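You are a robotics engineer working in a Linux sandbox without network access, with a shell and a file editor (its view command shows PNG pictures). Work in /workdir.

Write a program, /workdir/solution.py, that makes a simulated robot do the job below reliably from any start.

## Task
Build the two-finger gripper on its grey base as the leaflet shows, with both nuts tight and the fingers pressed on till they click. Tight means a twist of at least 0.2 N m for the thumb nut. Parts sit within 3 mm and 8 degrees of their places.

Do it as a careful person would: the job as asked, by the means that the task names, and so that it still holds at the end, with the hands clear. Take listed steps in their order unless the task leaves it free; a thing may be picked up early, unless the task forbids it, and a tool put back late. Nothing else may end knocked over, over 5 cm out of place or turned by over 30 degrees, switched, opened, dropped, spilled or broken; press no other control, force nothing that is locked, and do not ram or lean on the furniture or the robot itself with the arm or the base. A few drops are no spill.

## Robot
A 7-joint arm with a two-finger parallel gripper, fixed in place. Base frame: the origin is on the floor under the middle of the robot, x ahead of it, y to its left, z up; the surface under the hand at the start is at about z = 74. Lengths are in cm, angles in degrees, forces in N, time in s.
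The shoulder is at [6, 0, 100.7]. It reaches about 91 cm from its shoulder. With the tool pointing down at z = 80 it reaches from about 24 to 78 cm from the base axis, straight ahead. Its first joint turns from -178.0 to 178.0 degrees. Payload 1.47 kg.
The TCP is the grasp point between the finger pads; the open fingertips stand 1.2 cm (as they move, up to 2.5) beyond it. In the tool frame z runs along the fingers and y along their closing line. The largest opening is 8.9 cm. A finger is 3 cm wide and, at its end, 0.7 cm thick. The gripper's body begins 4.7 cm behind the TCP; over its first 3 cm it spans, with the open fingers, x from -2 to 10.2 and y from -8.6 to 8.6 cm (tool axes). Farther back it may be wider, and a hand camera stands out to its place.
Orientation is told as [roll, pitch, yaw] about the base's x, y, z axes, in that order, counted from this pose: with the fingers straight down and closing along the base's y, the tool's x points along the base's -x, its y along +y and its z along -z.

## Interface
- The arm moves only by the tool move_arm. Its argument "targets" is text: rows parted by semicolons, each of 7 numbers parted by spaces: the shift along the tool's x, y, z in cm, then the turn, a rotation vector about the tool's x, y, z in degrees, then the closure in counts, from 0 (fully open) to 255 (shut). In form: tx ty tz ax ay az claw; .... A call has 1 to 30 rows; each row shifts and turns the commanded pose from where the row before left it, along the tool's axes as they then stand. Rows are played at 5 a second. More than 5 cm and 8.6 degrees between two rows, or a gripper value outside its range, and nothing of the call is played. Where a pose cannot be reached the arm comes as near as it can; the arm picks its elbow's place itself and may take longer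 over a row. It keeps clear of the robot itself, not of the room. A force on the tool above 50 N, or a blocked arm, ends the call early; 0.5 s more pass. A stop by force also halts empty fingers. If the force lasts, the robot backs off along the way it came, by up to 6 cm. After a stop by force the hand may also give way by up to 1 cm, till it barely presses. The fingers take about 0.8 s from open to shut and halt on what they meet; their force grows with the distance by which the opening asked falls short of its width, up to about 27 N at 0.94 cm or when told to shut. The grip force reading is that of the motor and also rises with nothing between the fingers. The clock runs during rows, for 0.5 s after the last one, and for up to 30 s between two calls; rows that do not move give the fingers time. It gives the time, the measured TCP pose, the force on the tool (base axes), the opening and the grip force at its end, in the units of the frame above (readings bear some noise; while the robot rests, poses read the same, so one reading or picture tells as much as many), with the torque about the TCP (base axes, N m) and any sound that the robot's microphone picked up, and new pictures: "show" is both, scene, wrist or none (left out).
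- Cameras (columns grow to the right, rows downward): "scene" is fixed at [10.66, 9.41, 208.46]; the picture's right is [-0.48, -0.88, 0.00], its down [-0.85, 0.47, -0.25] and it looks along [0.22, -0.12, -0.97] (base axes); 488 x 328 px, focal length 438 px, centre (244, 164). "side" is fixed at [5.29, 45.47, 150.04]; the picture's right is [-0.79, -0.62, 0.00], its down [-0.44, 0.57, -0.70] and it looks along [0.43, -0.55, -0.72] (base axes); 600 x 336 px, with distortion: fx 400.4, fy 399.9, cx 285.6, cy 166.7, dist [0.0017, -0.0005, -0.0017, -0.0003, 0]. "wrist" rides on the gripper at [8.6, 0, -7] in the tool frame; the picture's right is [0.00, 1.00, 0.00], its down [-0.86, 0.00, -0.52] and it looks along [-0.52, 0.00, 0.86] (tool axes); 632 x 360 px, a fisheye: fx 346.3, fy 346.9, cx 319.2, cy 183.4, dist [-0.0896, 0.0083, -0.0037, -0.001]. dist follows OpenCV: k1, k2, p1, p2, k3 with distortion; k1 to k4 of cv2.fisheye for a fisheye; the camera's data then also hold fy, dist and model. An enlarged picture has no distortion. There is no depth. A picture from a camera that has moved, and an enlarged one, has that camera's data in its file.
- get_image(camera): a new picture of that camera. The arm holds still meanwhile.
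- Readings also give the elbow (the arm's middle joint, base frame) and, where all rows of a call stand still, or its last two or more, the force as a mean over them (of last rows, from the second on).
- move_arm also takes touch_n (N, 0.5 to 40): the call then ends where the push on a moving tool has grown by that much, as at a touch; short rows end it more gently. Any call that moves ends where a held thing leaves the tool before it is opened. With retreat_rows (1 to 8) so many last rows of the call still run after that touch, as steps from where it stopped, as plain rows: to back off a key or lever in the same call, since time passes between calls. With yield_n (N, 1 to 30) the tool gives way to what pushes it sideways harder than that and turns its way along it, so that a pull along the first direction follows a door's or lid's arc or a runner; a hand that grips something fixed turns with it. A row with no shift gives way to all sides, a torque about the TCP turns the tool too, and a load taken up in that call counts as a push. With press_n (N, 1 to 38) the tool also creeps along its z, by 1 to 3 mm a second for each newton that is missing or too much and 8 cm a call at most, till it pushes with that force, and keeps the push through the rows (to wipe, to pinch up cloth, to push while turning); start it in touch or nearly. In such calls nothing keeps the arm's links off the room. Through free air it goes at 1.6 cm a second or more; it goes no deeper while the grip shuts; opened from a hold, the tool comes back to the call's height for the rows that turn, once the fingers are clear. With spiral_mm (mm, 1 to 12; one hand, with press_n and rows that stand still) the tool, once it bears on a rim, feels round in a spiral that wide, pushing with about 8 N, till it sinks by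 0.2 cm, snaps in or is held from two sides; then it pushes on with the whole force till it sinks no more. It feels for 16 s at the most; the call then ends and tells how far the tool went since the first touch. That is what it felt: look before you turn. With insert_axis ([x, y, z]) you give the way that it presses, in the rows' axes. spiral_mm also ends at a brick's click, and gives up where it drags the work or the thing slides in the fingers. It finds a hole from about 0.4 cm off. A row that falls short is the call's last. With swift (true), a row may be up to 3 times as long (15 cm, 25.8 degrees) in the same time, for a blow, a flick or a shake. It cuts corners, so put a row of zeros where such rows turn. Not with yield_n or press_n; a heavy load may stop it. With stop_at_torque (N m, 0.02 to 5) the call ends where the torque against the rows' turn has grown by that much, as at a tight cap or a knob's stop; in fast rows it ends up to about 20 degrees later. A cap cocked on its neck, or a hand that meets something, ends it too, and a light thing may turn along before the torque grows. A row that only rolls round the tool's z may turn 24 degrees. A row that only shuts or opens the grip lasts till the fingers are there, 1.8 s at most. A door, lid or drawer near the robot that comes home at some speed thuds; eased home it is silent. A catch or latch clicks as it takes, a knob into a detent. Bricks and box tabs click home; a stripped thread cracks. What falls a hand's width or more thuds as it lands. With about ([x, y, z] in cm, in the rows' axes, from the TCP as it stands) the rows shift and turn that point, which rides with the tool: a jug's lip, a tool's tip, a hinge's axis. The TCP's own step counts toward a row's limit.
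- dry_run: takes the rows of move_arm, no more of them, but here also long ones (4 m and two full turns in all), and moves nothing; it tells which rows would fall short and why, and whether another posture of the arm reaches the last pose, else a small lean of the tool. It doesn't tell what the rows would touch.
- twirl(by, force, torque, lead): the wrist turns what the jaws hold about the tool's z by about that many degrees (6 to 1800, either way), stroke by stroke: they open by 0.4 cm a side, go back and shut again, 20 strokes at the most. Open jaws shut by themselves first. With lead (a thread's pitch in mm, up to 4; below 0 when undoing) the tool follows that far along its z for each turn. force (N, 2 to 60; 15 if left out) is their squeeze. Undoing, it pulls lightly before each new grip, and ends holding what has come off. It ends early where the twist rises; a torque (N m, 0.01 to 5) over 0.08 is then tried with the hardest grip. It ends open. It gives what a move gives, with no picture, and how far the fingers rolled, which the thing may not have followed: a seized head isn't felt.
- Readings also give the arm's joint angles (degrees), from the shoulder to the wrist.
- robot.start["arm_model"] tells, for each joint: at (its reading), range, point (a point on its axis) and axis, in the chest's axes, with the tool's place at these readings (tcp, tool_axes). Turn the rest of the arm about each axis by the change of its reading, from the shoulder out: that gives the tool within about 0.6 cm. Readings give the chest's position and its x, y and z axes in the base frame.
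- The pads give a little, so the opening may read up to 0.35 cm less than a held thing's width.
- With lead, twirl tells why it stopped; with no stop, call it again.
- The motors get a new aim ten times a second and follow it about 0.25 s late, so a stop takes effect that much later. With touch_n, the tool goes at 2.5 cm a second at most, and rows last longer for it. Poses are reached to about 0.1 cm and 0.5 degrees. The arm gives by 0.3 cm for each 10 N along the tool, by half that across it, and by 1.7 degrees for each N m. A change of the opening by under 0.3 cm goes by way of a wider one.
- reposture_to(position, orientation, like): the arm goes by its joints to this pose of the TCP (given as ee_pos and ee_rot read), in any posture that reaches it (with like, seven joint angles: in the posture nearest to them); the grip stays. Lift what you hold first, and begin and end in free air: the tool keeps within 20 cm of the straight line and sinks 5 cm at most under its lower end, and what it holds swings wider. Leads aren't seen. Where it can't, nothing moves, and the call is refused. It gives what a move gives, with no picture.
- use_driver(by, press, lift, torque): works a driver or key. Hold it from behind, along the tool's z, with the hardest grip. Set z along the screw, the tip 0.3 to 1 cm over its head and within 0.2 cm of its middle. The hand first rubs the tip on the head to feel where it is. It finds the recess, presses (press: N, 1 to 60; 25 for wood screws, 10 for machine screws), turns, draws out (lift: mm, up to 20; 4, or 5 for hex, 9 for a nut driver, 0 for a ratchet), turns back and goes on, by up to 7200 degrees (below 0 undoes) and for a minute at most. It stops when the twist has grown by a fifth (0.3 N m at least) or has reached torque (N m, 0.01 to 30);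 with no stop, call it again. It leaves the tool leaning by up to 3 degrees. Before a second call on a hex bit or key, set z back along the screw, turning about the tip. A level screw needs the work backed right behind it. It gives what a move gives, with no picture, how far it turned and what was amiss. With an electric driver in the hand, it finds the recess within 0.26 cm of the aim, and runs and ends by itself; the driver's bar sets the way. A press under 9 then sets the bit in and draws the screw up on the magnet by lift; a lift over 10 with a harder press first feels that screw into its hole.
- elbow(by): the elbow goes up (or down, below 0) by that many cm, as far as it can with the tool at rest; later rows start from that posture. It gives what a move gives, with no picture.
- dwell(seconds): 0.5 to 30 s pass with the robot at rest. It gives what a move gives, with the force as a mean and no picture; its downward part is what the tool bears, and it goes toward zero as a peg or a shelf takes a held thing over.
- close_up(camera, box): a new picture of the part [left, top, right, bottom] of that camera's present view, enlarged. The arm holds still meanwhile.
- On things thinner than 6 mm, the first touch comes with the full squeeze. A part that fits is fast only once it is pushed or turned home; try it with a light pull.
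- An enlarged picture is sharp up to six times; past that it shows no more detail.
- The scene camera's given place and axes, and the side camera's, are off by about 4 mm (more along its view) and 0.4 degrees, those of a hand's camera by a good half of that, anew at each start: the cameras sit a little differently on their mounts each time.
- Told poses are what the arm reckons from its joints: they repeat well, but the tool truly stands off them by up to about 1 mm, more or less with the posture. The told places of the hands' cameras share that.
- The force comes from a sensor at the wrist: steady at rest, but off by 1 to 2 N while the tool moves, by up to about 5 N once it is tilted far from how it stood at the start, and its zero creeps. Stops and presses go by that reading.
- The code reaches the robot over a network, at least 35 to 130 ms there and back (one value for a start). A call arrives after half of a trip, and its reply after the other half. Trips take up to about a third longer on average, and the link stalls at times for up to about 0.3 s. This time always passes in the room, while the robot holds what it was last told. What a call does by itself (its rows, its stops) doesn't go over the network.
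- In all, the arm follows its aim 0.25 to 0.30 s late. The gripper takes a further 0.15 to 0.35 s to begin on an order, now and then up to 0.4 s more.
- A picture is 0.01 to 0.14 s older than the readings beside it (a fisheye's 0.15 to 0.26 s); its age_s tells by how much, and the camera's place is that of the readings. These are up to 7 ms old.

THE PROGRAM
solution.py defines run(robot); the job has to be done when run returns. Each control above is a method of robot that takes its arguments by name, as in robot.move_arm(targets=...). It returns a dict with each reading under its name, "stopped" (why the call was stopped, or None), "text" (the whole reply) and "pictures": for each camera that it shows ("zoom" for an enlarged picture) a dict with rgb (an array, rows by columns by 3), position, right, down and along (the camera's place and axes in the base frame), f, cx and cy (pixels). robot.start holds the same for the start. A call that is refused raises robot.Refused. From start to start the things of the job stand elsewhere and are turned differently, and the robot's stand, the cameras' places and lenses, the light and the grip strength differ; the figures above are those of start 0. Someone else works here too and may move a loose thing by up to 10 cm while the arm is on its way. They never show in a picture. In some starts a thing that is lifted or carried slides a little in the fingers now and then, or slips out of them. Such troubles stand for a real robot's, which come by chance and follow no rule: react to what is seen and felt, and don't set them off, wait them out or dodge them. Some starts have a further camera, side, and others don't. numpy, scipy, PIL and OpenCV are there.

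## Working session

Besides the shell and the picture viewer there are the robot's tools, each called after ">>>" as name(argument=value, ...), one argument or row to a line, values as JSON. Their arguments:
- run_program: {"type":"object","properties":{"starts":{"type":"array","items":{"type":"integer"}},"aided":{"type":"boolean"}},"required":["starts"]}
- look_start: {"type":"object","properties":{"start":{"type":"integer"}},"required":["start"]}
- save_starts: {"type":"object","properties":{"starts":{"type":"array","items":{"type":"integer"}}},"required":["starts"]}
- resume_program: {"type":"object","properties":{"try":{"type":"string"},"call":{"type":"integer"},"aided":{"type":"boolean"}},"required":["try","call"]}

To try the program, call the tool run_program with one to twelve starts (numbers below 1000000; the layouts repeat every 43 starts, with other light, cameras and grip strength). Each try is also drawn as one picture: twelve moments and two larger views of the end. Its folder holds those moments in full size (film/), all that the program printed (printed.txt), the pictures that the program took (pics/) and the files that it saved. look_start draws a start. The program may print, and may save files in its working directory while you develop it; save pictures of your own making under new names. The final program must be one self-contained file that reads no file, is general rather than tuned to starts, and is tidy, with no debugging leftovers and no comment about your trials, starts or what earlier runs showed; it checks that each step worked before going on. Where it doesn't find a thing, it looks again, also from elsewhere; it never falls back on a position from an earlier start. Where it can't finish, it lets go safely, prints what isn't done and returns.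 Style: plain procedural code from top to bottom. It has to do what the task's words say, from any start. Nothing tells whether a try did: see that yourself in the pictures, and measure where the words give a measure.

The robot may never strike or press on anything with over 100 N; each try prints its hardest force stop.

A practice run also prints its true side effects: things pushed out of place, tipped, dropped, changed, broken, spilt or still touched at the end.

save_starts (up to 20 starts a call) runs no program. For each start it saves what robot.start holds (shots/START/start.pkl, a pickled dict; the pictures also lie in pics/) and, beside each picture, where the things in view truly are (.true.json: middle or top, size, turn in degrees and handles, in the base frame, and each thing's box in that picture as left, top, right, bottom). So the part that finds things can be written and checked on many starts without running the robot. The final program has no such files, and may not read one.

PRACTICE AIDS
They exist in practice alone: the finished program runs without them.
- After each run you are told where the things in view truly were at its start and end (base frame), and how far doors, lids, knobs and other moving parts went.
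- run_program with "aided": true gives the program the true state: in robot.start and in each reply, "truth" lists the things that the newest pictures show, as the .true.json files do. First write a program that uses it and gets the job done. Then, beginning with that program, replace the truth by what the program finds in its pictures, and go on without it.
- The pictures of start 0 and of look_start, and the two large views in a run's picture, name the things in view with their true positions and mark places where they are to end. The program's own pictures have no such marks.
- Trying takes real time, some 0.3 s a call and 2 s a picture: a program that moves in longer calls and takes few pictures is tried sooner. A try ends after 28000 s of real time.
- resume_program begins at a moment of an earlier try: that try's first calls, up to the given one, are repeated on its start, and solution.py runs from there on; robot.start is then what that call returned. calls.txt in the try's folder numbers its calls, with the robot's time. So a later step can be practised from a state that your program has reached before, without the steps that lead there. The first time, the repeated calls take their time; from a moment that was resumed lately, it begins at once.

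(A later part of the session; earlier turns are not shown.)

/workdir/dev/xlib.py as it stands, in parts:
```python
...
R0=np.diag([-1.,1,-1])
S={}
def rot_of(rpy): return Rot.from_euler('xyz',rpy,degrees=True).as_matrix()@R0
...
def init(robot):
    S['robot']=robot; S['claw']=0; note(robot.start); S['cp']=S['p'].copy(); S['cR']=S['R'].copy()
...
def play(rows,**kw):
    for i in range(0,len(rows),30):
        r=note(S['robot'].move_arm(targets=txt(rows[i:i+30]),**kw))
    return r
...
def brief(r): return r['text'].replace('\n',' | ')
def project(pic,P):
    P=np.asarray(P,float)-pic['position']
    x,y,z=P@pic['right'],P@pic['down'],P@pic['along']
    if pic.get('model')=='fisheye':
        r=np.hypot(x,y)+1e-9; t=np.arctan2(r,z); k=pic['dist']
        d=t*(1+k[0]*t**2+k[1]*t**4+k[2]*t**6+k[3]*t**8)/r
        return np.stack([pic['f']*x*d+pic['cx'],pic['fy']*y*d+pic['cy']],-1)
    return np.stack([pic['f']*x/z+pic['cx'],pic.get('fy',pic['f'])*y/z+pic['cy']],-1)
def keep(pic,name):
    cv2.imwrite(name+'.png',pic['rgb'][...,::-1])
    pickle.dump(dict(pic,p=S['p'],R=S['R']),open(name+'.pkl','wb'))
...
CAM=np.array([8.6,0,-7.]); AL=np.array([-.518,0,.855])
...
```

View /workdir/pics/m1.png

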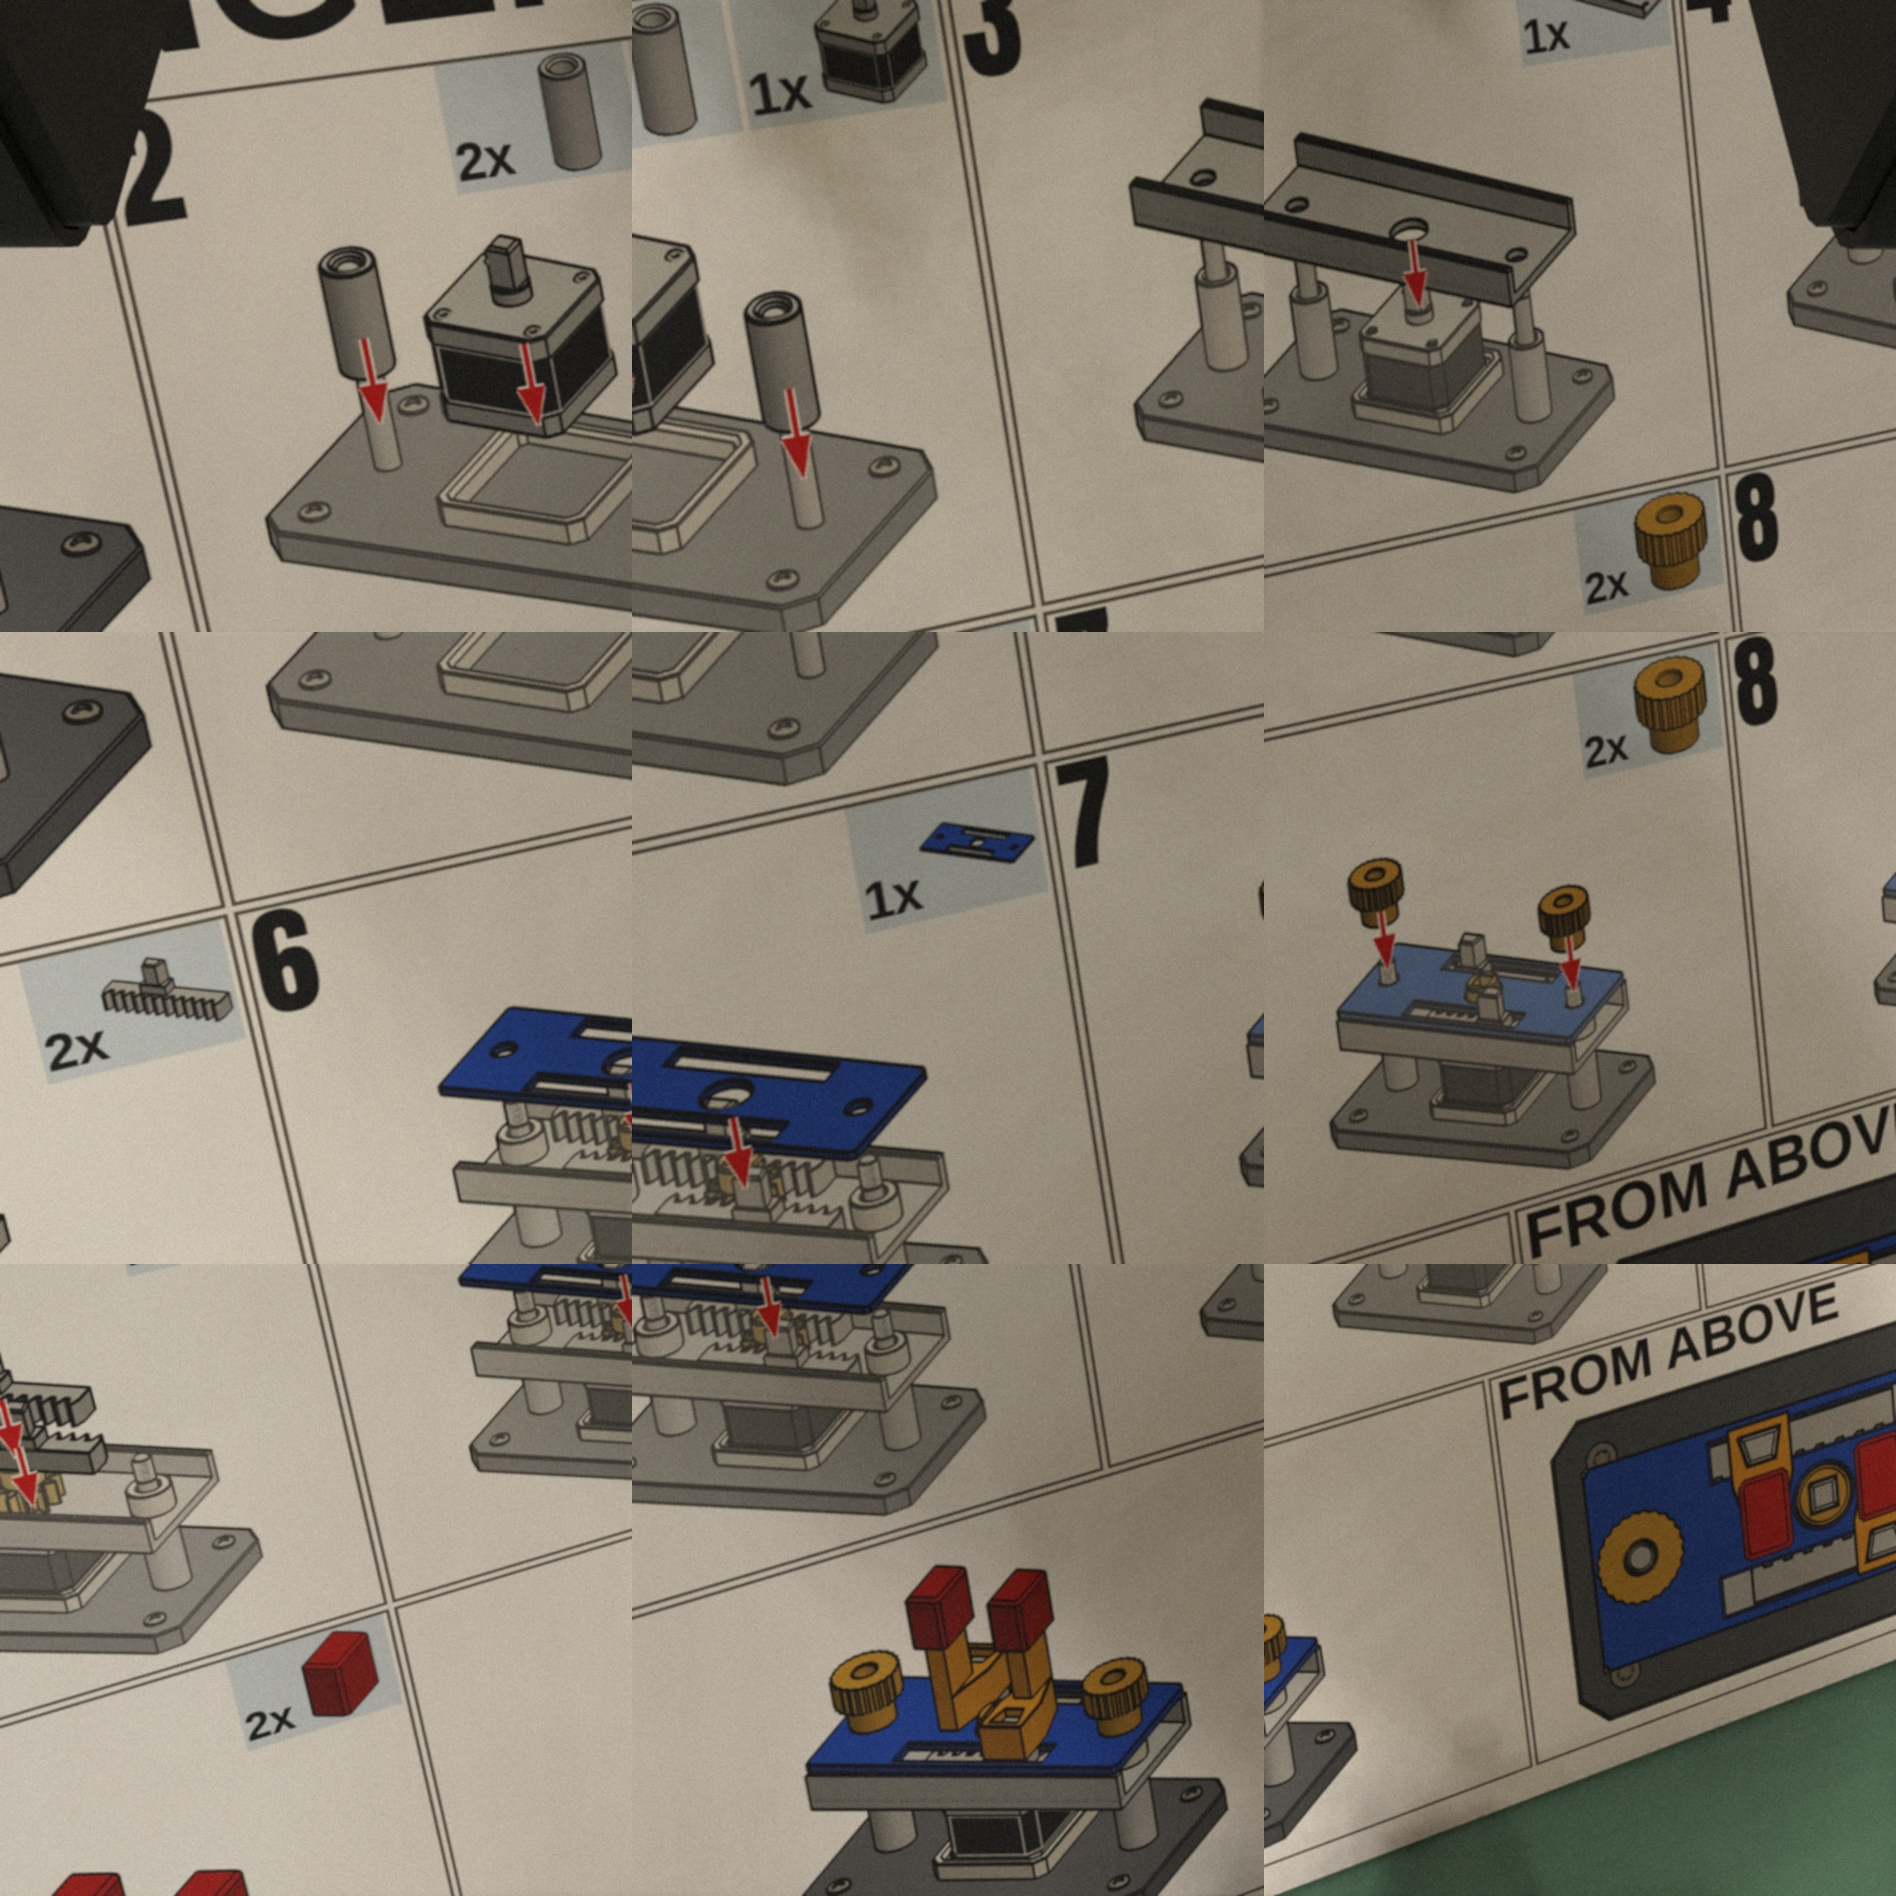

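```bash
cd /workdir; cat > dev/truth.py <<'E'
import json,pickle,numpy as np
def truth(s):
    T={}
    for c in ['scene','wrist','side']:
        try:
            for t in json.load(open(f'/workdir/shots/{s}/pics/000_{c}.true.json'))['things']:
                T[(t['name'],tuple(t['centre']))]=t
        except FileNotFoundError: pass
    return list(T.values())
def start(s): return pickle.load(open(f'/workdir/shots/{s}/start.pkl','rb'))
E
python3 -c "
import sys; sys.path.insert(0,'dev')
from truth import *
from xlib import *
ims=[]
for s in range(20):
    T=truth(s)
    print(s,[(t['name'],round(np.hypot(t['centre'][0]-6,t['centre'][1]))) for t in T if np.hypot(t['centre'][0]-6,t['centre'][1])>67])
    d=start(s); pic=d['pictures']['scene']
    xs=np.arange(-20,110,.33); ys=np.arange(-55,100,.33)
    X,Y=np.meshgrid(xs[::-1],ys[::-1],indexing='ij')
    uv=project(pic,np.stack([X,Y,X*0+74],-1)).astype(np.float32)
    im=cv2.remap(pic['rgb'][...,::-1],uv[...,0],uv[...,1],1)
    c=(int((100-0)/.33),int((110-6)/.33))
    cv2.circle(im,c,int(71/.33),(0,255,255),1); cv2.circle(im,c,4,(0,0,255),-1)
    cv2.putText(im,str(s),(5,25),0,1,(255,255,255),2)
    ims.append(im)
cv2.imwrite('pics/m.png',np.vstack([np.hstack(ims[i*4:i*4+4]) for i in range(5)]))
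"
```

```text
0 []
1 [('slotted cover', 68), ('gripper finger', 69)]
2 [('gear motor', 80), ('gear case', 72), ('slotted cover', 76), ('gripper finger', 69), ('thumb nut', 70)]
3 []
4 [('gear motor', 67), ('gear case', 67), ('slotted cover', 73), ('gripper finger', 69)]
5 [('gear motor', 67), ('slotted cover', 72)]
6 [('gear case', 69), ('slotted cover', 71), ('guide roller', 70), ('spacer tube', 74), ('guide roller', 77)]
7 []
8 [('gear motor', 72), ('gear case', 69), ('slotted cover', 68), ('spacer tube', 71), ('guide roller', 67), ('thumb nut', 79)]
9 [('gear case', 75), ('slotted cover', 75), ('guide roller', 70), ('gripper finger', 80), ('gripper finger', 70)]
10 [('brass pinion', 82), ('slotted cover', 74), ('toothed slide', 67), ('gripper finger', 74)]
11 [('gear case', 70), ('slotted cover', 72), ('guide roller', 67), ('thumb nut', 75), ('gripper finger', 74)]
12 [('gear motor', 68)]
13 [('gear motor', 69), ('slotted cover', 75), ('spacer tube', 68)]
14 []
15 [('slotted cover', 73), ('guide roller', 69)]
16 [('gear case', 72), ('slotted cover', 72), ('guide roller', 76), ('toothed slide', 71)]
17 [('gear case', 75), ('slotted cover', 71), ('toothed slide', 70), ('guide roller', 67), ('thumb nut', 73)]
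18 [('toothed slide', 67)]
19 [('gear case', 72)]
```

View /workdir/pics/m.png

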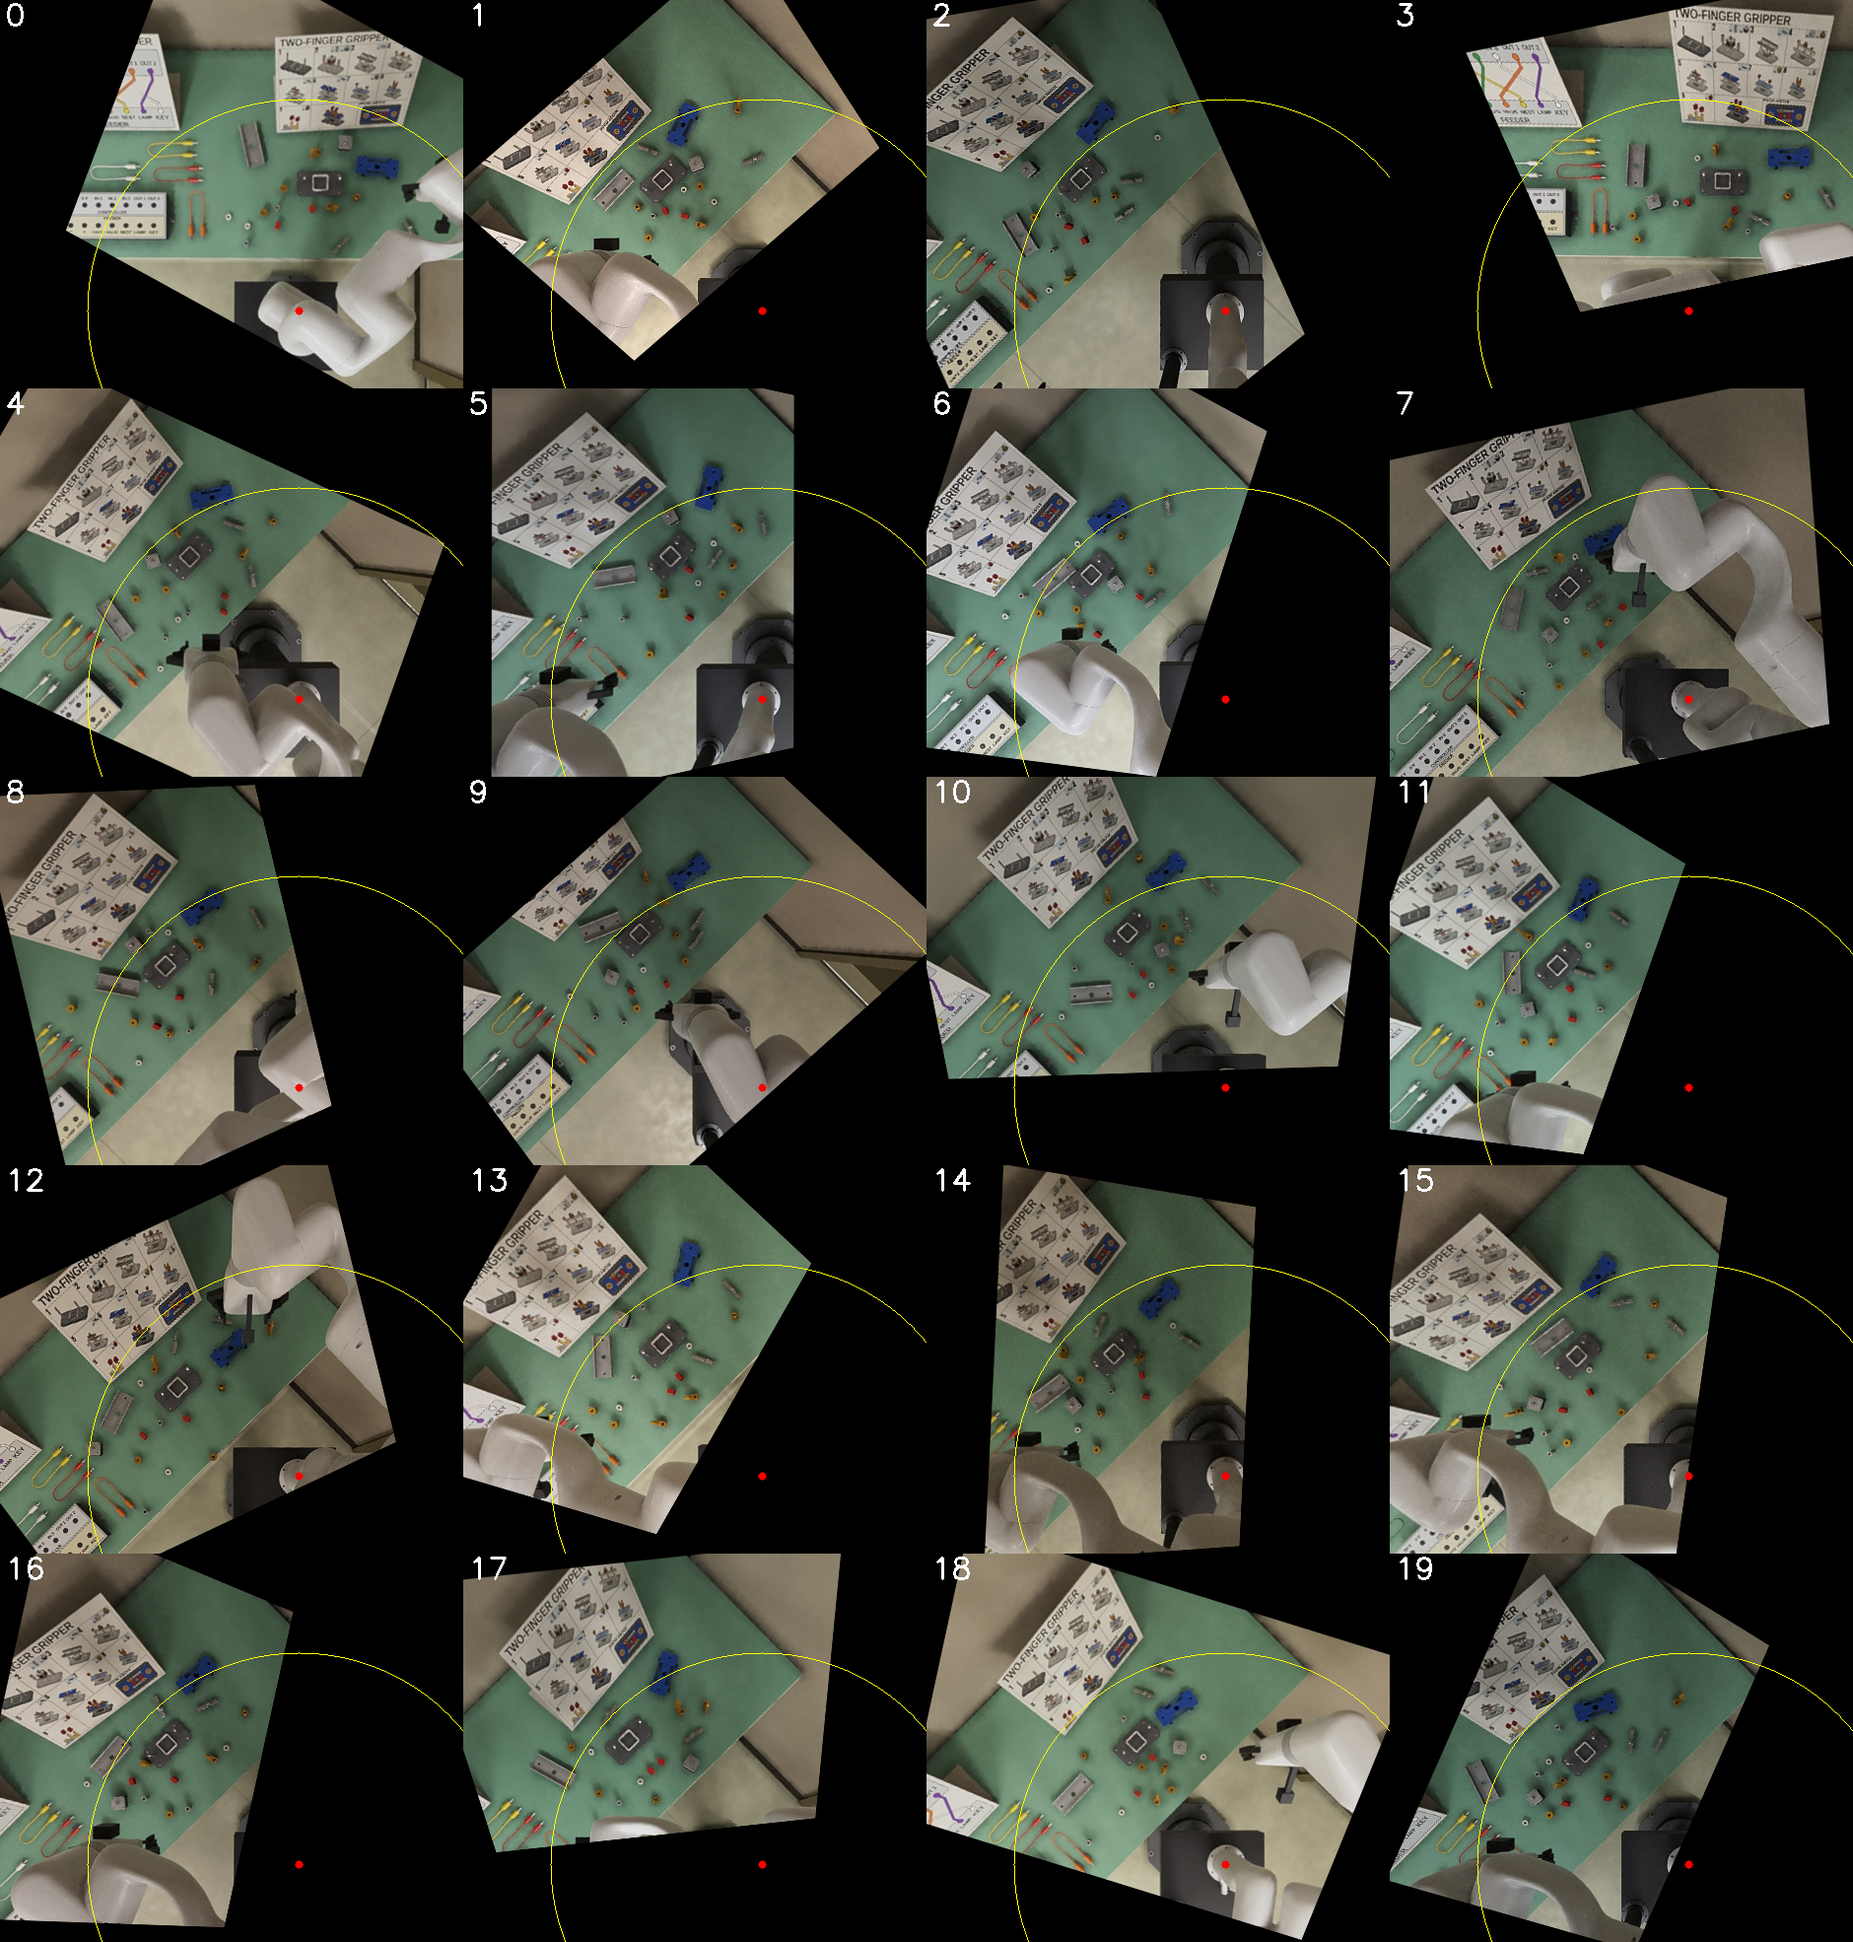

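```bash
cd /workdir; cat >> dev/xlib.py <<'E'

def wrap(a,m=360): return (a+m/2)%m-m/2
def orient(yaw,lean=(0,0)):
    return Rot.from_rotvec([lean[0],lean[1],0],degrees=True).as_matrix()@rot_of([0,0,yaw])
def split(R):
    z=R[:,2]; ax=np.cross([0,0,-1],z); s=np.linalg.norm(ax)
    lean=ax[:2]/(s+1e-12)*np.degrees(np.arctan2(s,-z[2]))
    Y=Rot.from_rotvec([-lean[0],-lean[1],0],degrees=True).as_matrix()@R@R0.T
    return np.degrees(np.arctan2(Y[1,0],Y[0,0])),lean
def azim(p,R):
    w=p-24.7*R[:,2]
    return np.degrees(np.arctan2(w[1],w[0]-6))
def roll7(p,R): return wrap(azim(p,R)+180-split(R)[0])
def goto(p,R=None,claw=None,step=4.5,settle=3,**kw):
    if claw is not None: S['claw']=claw
    if R is None: R=S['cR']
    p=np.array(p,float); p0,Ra=S['cp'],S['cR']
    y0,l0=split(Ra); y1,l1=split(R)
    q0=roll7(p0,Ra); q0+=360*round((S['r']['joint angles'][6]-q0)/360)
    dy=azim(p,R)-azim(p0,Ra)-(roll7(p,R)-q0)
    n=int(max(1,np.ceil(np.linalg.norm(p-p0)/step),np.ceil((abs(dy)+np.linalg.norm(l1-l0))/8.2)))
    rows=[];Rc=Ra
    for i in range(1,n+1):
        Rn=orient(y0+dy*i/n,l0+(l1-l0)*i/n)
        rows.append(list(Rc.T@(p-p0)/n)+list(Rot.from_matrix(Rc.T@Rn).as_rotvec(degrees=True))+[S['claw']]); Rc=Rn
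    r=play(rows+[[0]*6+[S['claw']]]*settle,**kw)
    S['cp']=p; S['cR']=R
    if r['stopped'] or np.linalg.norm(S['p']-p)>.5: print('STOP',r['stopped'],p,brief(r)); S['cp']=S['p'].copy(); S['cR']=S['R'].copy()
    return r
def view(P,d,yaw,pitch=0):
    R=rot_of([0,0,yaw])@Rot.from_rotvec([0,pitch,0],degrees=True).as_matrix()
    return np.array(P)-R@(CAM+AL*d),R
WC=dict(f=346.3,fy=346.9,cx=319.2,cy=183.4)
def zoomc(k,name=None):
    w=316/k
    pic=S['robot'].close_up(camera='wrist',box=[int(319-w),int(183-w),int(319+w),int(183+w)])['pictures']['zoom']
    if name: keep(pic,name)
    return pic
E
cat > solution.py <<'E'
import sys; sys.path.insert(0,'/workdir/dev')
from xlib import *
import time
def run(robot):
    init(robot)
    parts={'base':([49,-7.2,76],2.2),'pinion':([44.3,-19.1,75.1],6),'slide':([33.6,-36.7,75.6],4),'cover':([54.4,-25.8,75.4],2.2),'motor':([61.8,-15,76.8],5),
      'finger':([40.7,-10.7,77.1],5),'sleeve':([34.8,7.1,75.2],6),'nut':([38.9,11.8,75.2],6),'spacer':([28.5,17.3,75.8],6),'roller':([37.7,23.5,74.6],6),'case':([61.6,15.8,74.9],2.2)}
    t0=time.time()
    for n,(P,k) in parts.items():
        az=np.degrees(np.arctan2(P[1],P[0]-6))
        V=[(az+30,0),(az+120,0),(az+200,31),(az+240,0),(az+330,0)]
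        if n in('motor','case'): V=[(az+30,0),(az+90,0),(az+180,31),(az+270,0),(az+330,0)]
        for i,(yaw,pitch) in enumerate(V):
            p,R=view(P,24,yaw,pitch)
            r=goto(p,R)
            print(n,i,p.round(1),r['joint angles'],round(roll7(p,R)),(S['p']-p).round(2),round(time.time()-t0))
            zoomc(k,f'{n}{i}')
E
```

```text
(no output)
```

>>> run_program(
  starts=[0],
  aided=true,
)

```text
start 0: the program ran to its end; ended at 263 s after 120 calls; force stops 0; side effects: none; picture: runs/005_start0/film.png
truly, at the start (base frame, cm): gear motor middle [61.8, -15.0, 76.8], turned -93.0 degrees; gear case middle [61.6, 15.8, 74.9], turned 13.0 degrees; brass pinion middle [44.3, -19.1, 75.1], turned -131.0 degrees; slotted cover middle [54.4, -25.8, 75.4], turned -96.0 degrees; spacer tube middle [28.5, 17.3, 75.8], turned 135.0 degrees; guide roller middle [37.7, 23.5, 74.6], turned 5.0 degrees; toothed slide middle [33.6, -36.7, 75.6], turned -146.0 degrees; finger sleeve middle [40.3, -4.2, 75.2], turned -68.0 degrees; spacer tube middle [40.2, 7.3, 75.8], turned -48.0 degrees; guide roller middle [34.7, 17.1, 74.6], turned 66.0 degrees; toothed slide middle [28.3, -13.9, 75.6], turned -42.0 degrees; finger sleeve middle [34.8, 7.1, 75.2], turned -102.0 degrees; thumb nut middle [46.9, 5.2, 75.2], turned 7.0 degrees; gripper finger middle [40.7, -10.7, 77.1], turned -28.0 degrees; thumb nut middle [38.9, 11.8, 75.2], turned -31.0 degrees; gripper finger middle [58.7, -5.3, 77.1], turned -157.0 degrees
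truly, at the end (base frame, cm): gear motor middle [61.8, -15.0, 76.8], turned -93.0 degrees; gear case middle [61.6, 15.8, 74.9], turned 13.0 degrees; brass pinion middle [44.3, -19.1, 75.1], turned -131.0 degrees; slotted cover middle [54.4, -25.8, 75.4], turned -96.0 degrees; spacer tube middle [28.5, 17.3, 75.8], turned 135.0 degrees; guide roller middle [37.7, 23.5, 74.6], turned 5.0 degrees; toothed slide middle [33.6, -36.7, 75.6], turned -146.0 degrees; finger sleeve middle [40.3, -4.2, 75.2], turned -68.0 degrees; spacer tube middle [40.2, 7.3, 75.8], turned -48.0 degrees; guide roller middle [34.7, 17.1, 74.6], turned 66.0 degrees; toothed slide middle [28.3, -13.9, 75.6], turned -42.0 degrees; finger sleeve middle [34.8, 7.1, 75.2], turned -102.0 degrees; thumb nut middle [46.9, 5.2, 75.2], turned 7.0 degrees; gripper finger middle [40.7, -10.7, 77.1], turned -28.0 degrees; thumb nut middle [38.9, 11.8, 75.2], turned -31.0 degrees; gripper finger middle [58.7, -5.3, 77.1], turned -157.0 degrees
.7] [59.1, -30.9, -42.3, 152.7, -25.4, 54.0, 167.4] 147 [ 0.25  0.14 -0.02] 180
nut 1 [41.8  9.3 88.7] [84.3, -31.2, -66.7, 142.2, -34.8, 56.4, 82.8] 55 [ 0.23  0.13 -0.04] 185
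nut 2 [36.1  9.4 88.8] [58.2, -71.5, -67.7, 171.9, -73.9, 44.2, 15.8] -36 [ 0.3   0.14 -0.05] 190
nut 3 [39.6 15.6 88.7] [105.7, -49.3, -72.8, 139.9, -51.0, 69.0, -14.4] -55 [0.31 0.15 0.03] 194
nut 4 [35.1 12.5 88.7] [101.7, -71.1, -66.7, 147.9, -60.7, 85.3, -96.8] -147 [0.35 0.17 0.  ] 198
spacer 0 [27.  13.8 89.3] [51.7, -42.1, -18.8, 163.3, -14.7, 58.1, 158.5] 146 [0.34 0.27 0.07] 208
spacer 1 [32.  15.8 89.3] [73.8, -34.8, -41.6, 153.7, -26.9, 56.9, 76.4] 54 [0.35 0.15 0.07] 212
STOP None [26.52651165 14.19551821 89.36252781] t: 205.9 | ee_pos: [27.04, 14.47, 89.52] | ee_rot: [-0.2, 30.8, -123.3] | wrist_force: [1.2, -0.3, -0.2] | mean force: [1.23, -0.64, -0.54] | ft_torque: [0.03, 0.16, 0.07] | width: 8.89 | grip_force: 0.1 | joint angles: [65.8, -114.5, -68.8, 181.0, -73.4, 83.6, 9.3] | elbow: [-0.8, -26.98, 90.32] | joints allow a turn about the tool's z of: [160.0, -180.0] | chest position: [0.01, -0.02, 100.72] | chest axes: [[1.0, 0.0, 0.0], [0.0, 1.0, 0.0], [0.0, 0.0, 1.0]]
spacer 2 [26.5 14.2 89.4] [65.8, -114.5, -68.8, 181.0, -73.4, 83.6, 9.3] -43 [0.51 0.27 0.16] 218
spacer 3 [28.  21.1 89.3] [119.5, -72.6, -63.6, 150.6, -59.2, 86.7, -4.3] -54 [-0.21  0.   -0.02] 223
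spacer 4 [24.7 16.8 89.3] [118.4, -93.8, -58.5, 157.9, -62.1, 104.6, -88.5] -146 [-0.1  -0.04 -0.09] 228
roller 0 [36.2 20.  88.1] [89.9, -24.4, -55.2, 145.8, -26.1, 51.4, 167.8] 147 [-0.16  0.03  0.09] 239
roller 1 [41.2 22.  88.1] [117.5, -30.7, -81.0, 134.3, -37.1, 56.8, 83.9] 55 [-0.16 -0.01  0.13] 243
roller 2 [35.7 20.4 88.2] [87.1, -62.9, -73.5, 164.1, -79.1, 38.4, 22.1] -33 [-0.12 -0.01  0.05] 248
roller 3 [37.3 27.3 88.1] [132.0, -48.7, -80.8, 132.3, -52.9, 69.2, -15.5] -55 [-0.13 -0.04  0.13] 252
roller 4 [33.9 23.1 88.1] [125.1, -67.9, -72.1, 141.0, -62.8, 83.2, -98.3] -147 [-0.14 -0.02  0.15] 257
case 0 [58.9 13.  88.4] [149.7, -26.8, -129.6, 106.2, -24.0, 58.2, 164.3] 148 [-0.23 -0.15  0.33] 266
case 1 [62.6 12.1 88.4] [146.4, -38.8, -122.0, 96.0, -35.6, 65.3, 108.8] 86 [-0.21 -0.14  0.33] 271
case 2 [58.1 14.8 88.5] [117.8, -29.0, -103.8, 131.4, -73.0, 22.8, 53.6] 0 [-0.27 -0.05  0.29] 276
case 3 [60.6 19.5 88.4] [145.4, -54.8, -102.6, 94.4, -55.1, 76.7, -53.9] -86 [-0.18 -0.12  0.36] 281
case 4 [57.9 16.7 88.4] [135.6, -60.1, -93.3, 102.7, -61.3, 80.4, -110.4] -148 [-0.21 -0.12  0.29] 285
```

```bash
cd /workdir/runs/005_start0; cut -c1-150 printed.txt | head -38; python3 -c "
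import cv2,numpy as np
def row(n): return np.hstack([cv2.imread(f'{n}{i}.png') for i in (0,1,2,3)])
for k,ns in enumerate([['base','cover','case'],['motor','pinion','slide'],['finger','sleeve','nut'],['spacer','roller']]):
  cv2.imwrite(f'/workdir/pics/m{k}.png',np.vstack([row(n) for n in ns]))
"
```

```text
base 0 [45.4 -8.5 89.5] [-18.3, -7.2, 6.1, 137.2, 1.0, 49.9, 146.6] 147 [0.03 0.02 0.09] 2
base 1 [ 50.3 -10.8  89.5] [-16.5, 2.6, 3.0, 126.4, -0.2, 51.0, 56.3] 56 [0.05 0.05 0.04] 6
base 2 [45.4 -7.9 89.6] [4.8, -21.1, -17.2, 161.2, 29.4, 11.8, -50.4] -31 [0.05 0.   0.05] 10
base 3 [51.4 -4.2 89.5] [-0.8, 2.5, -4.7, 126.5, 0.5, 51.0, -56.2] -56 [-0.01 -0.06  0.03] 13
base 4 [46.  -4.8 89.5] [0.3, -7.3, -6.9, 137.5, -1.1, 49.6, -146.1] -147 [0.01 0.03 0.03] 17
pinion 0 [ 40.5 -19.3  88.6] [-31.8, -7.9, 2.4, 139.5, 0.5, 48.5, 147.2] 147 [ 0.   -0.01  0.19] 24
pinion 1 [ 44.5 -22.9  88.6] [-29.1, 1.7, -1.6, 128.7, -0.1, 49.8, 56.1] 56 [-0.07  0.02  0.22] 27
pinion 2 [ 40.6 -18.7  88.7] [-9.2, -22.0, -20.6, 163.3, 27.1, 9.9, -48.9] -32 [0.01 0.03 0.1 ] 31
pinion 3 [ 47.5 -17.   88.6] [-14.7, 1.6, -7.8, 128.8, 0.6, 49.4, -55.8] -56 [-0.06 -0.03  0.21] 35
pinion 4 [ 42.2 -15.9  88.6] [-12.6, -8.1, -11.0, 139.6, -2.0, 48.4, -145.4] -147 [-0.02  0.05  0.2 ] 38
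slide 0 [ 30.1 -35.2  89.1] [-45.3, -2.7, -10.3, 133.2, -0.5, 49.5, 148.1] 147 [-0.09  0.07  0.07] 45
slide 1 [ 32.1 -40.2  89.1] [-46.6, 7.0, -10.9, 121.7, 1.9, 51.6, 54.8] 56 [-0.1   0.06  0.06] 48
slide 2 [ 30.5 -34.7  89.2] [-35.1, -15.7, -19.7, 156.9, 33.9, 10.8, -53.9] -30 [-0.11  0.05  0.03] 52
slide 3 [ 37.4 -36.2  89.1] [-40.6, 6.8, -8.8, 122.0, 1.4, 51.1, -56.8] -56 [-0.07  0.02  0.02] 54
slide 4 [ 33.1 -32.9  89.1] [-41.7, -2.7, -8.8, 133.2, -0.3, 49.5, -147.0] -147 [-0.08  0.07  0.04] 58
cover 0 [ 50.6 -25.9  88.9] [-23.2, 13.7, -7.5, 113.3, 2.3, 53.3, 146.6] 148 [-0.   -0.03 -0.08] 65
cover 1 [ 54.5 -29.6  88.9] [-33.3, 23.0, 2.0, 99.9, -0.8, 57.3, 57.6] 57 [-0.11 -0.06 -0.04] 69
cover 2 [ 50.8 -25.3  89. ] [-47.9, 2.6, 19.3, 138.2, 43.6, 13.8, -60.4] -28 [-0.07 -0.07 -0.04] 73
cover 3 [ 57.7 -23.8  88.9] [-40.9, 24.0, 18.6, 99.8, -8.9, 57.5, -50.3] -57 [-0.04 -0.13 -0.04] 76
cover 4 [ 52.4 -22.5  88.9] [-55.2, 15.5, 31.2, 113.4, -9.9, 53.4, -140.4] -148 [-0.   -0.09 -0.03] 81
motor 0 [ 58.1 -16.   90.3] [-17.4, 17.8, 0.3, 104.9, -0.2, 57.1, 148.4] 148 [ 0.1  -0.09 -0.03] 89
motor 1 [ 60.8 -18.7  90.3] [-24.5, 24.5, 6.7, 95.3, -3.2, 60.5, 88.8] 86 [ 0.05 -0.1  -0.05] 93
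motor 2 [ 58.2 -14.   90.4] [-33.2, 4.7, 17.3, 136.9, -7.1, 7.7, 6.1] 0 [ 0.03 -0.06 -0.02] 98
motor 3 [ 62.8 -11.3  90.3] [-37.6, 27.7, 31.9, 95.1, -16.2, 61.8, -75.4] -86 [ 0.14 -0.13 -0.04] 102
motor 4 [ 59.1 -12.3  90.3] [-52.3, 23.9, 44.8, 104.5, -19.3, 59.3, -134.3] -148 [ 0.09 -0.07 -0.01] 106
finger 0 [ 37.  -11.6  90.6] [-62.6, -29.6, 40.5, 148.8, 22.8, 56.8, 128.4] 147 [0.15 0.06 0.02] 117
finger 1 [ 41.6 -14.4  90.6] [-52.0, -13.6, 29.2, 140.1, 8.6, 52.0, 48.6] 55 [0.1  0.06 0.  ] 123
finger 2 [ 37.  -10.9  90.7] [-20.6, -42.3, -1.7, 173.3, 29.5, 23.2, -49.1] -35 [0.13 0.1  0.03] 129
finger 3 [43.5 -8.1 90.6] [-22.6, -11.9, 10.2, 139.9, 2.9, 51.8, -56.7] -55 [0.2  0.03 0.06] 134
finger 4 [38.1 -7.9 90.6] [-11.4, -22.5, -2.1, 149.6, -1.0, 52.9, -145.2] -147 [0.19 0.11 0.01] 141
sleeve 0 [32.   4.4 88.7] [-38.0, -51.2, 47.3, 160.2, 38.7, 65.7, 114.4] 146 [ 0.22  0.13 -0.07] 152
sleeve 1 [37.5  4.3 88.7] [-28.3, -28.1, 36.0, 152.7, 20.5, 52.6, 38.4] 54 [0.27 0.1  0.  ] 156
sleeve 2 [31.7  5.1 88.8] [40.2, -102.6, -70.0, 181.0, -73.9, 71.5, 8.1] -41 [ 0.26  0.14 -0.04] 162
sleeve 3 [35.9 10.8 88.7] [96.2, -66.9, -66.4, 148.3, -58.4, 81.7, -6.2] -54 [ 0.28  0.08 -0.01] 166
sleeve 4 [31.1  8.2 88.7] [94.1, -87.9, -61.4, 155.9, -62.7, 99.0, -90.4] -146 [ 0.25  0.15 -0.02] 171
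nut 0 [36.4  8.9 88.7] [59.1, -30.9, -42.3, 152.7, -25.4, 54.0, 167.4] 147 [ 0.25  0.14 -0.02] 180
nut 1 [41.8  9.3 88.7] [84.3, -31.2, -66.7, 142.2, -34.8, 56.4, 82.8] 55 [ 0.23  0.13 -0.04] 185
nut 2 [36.1  9.4 88.8] [58.2, -71.5, -67.7, 171.9, -73.9, 44.2, 15.8] -36 [ 0.3   0.14 -0.05] 190
```

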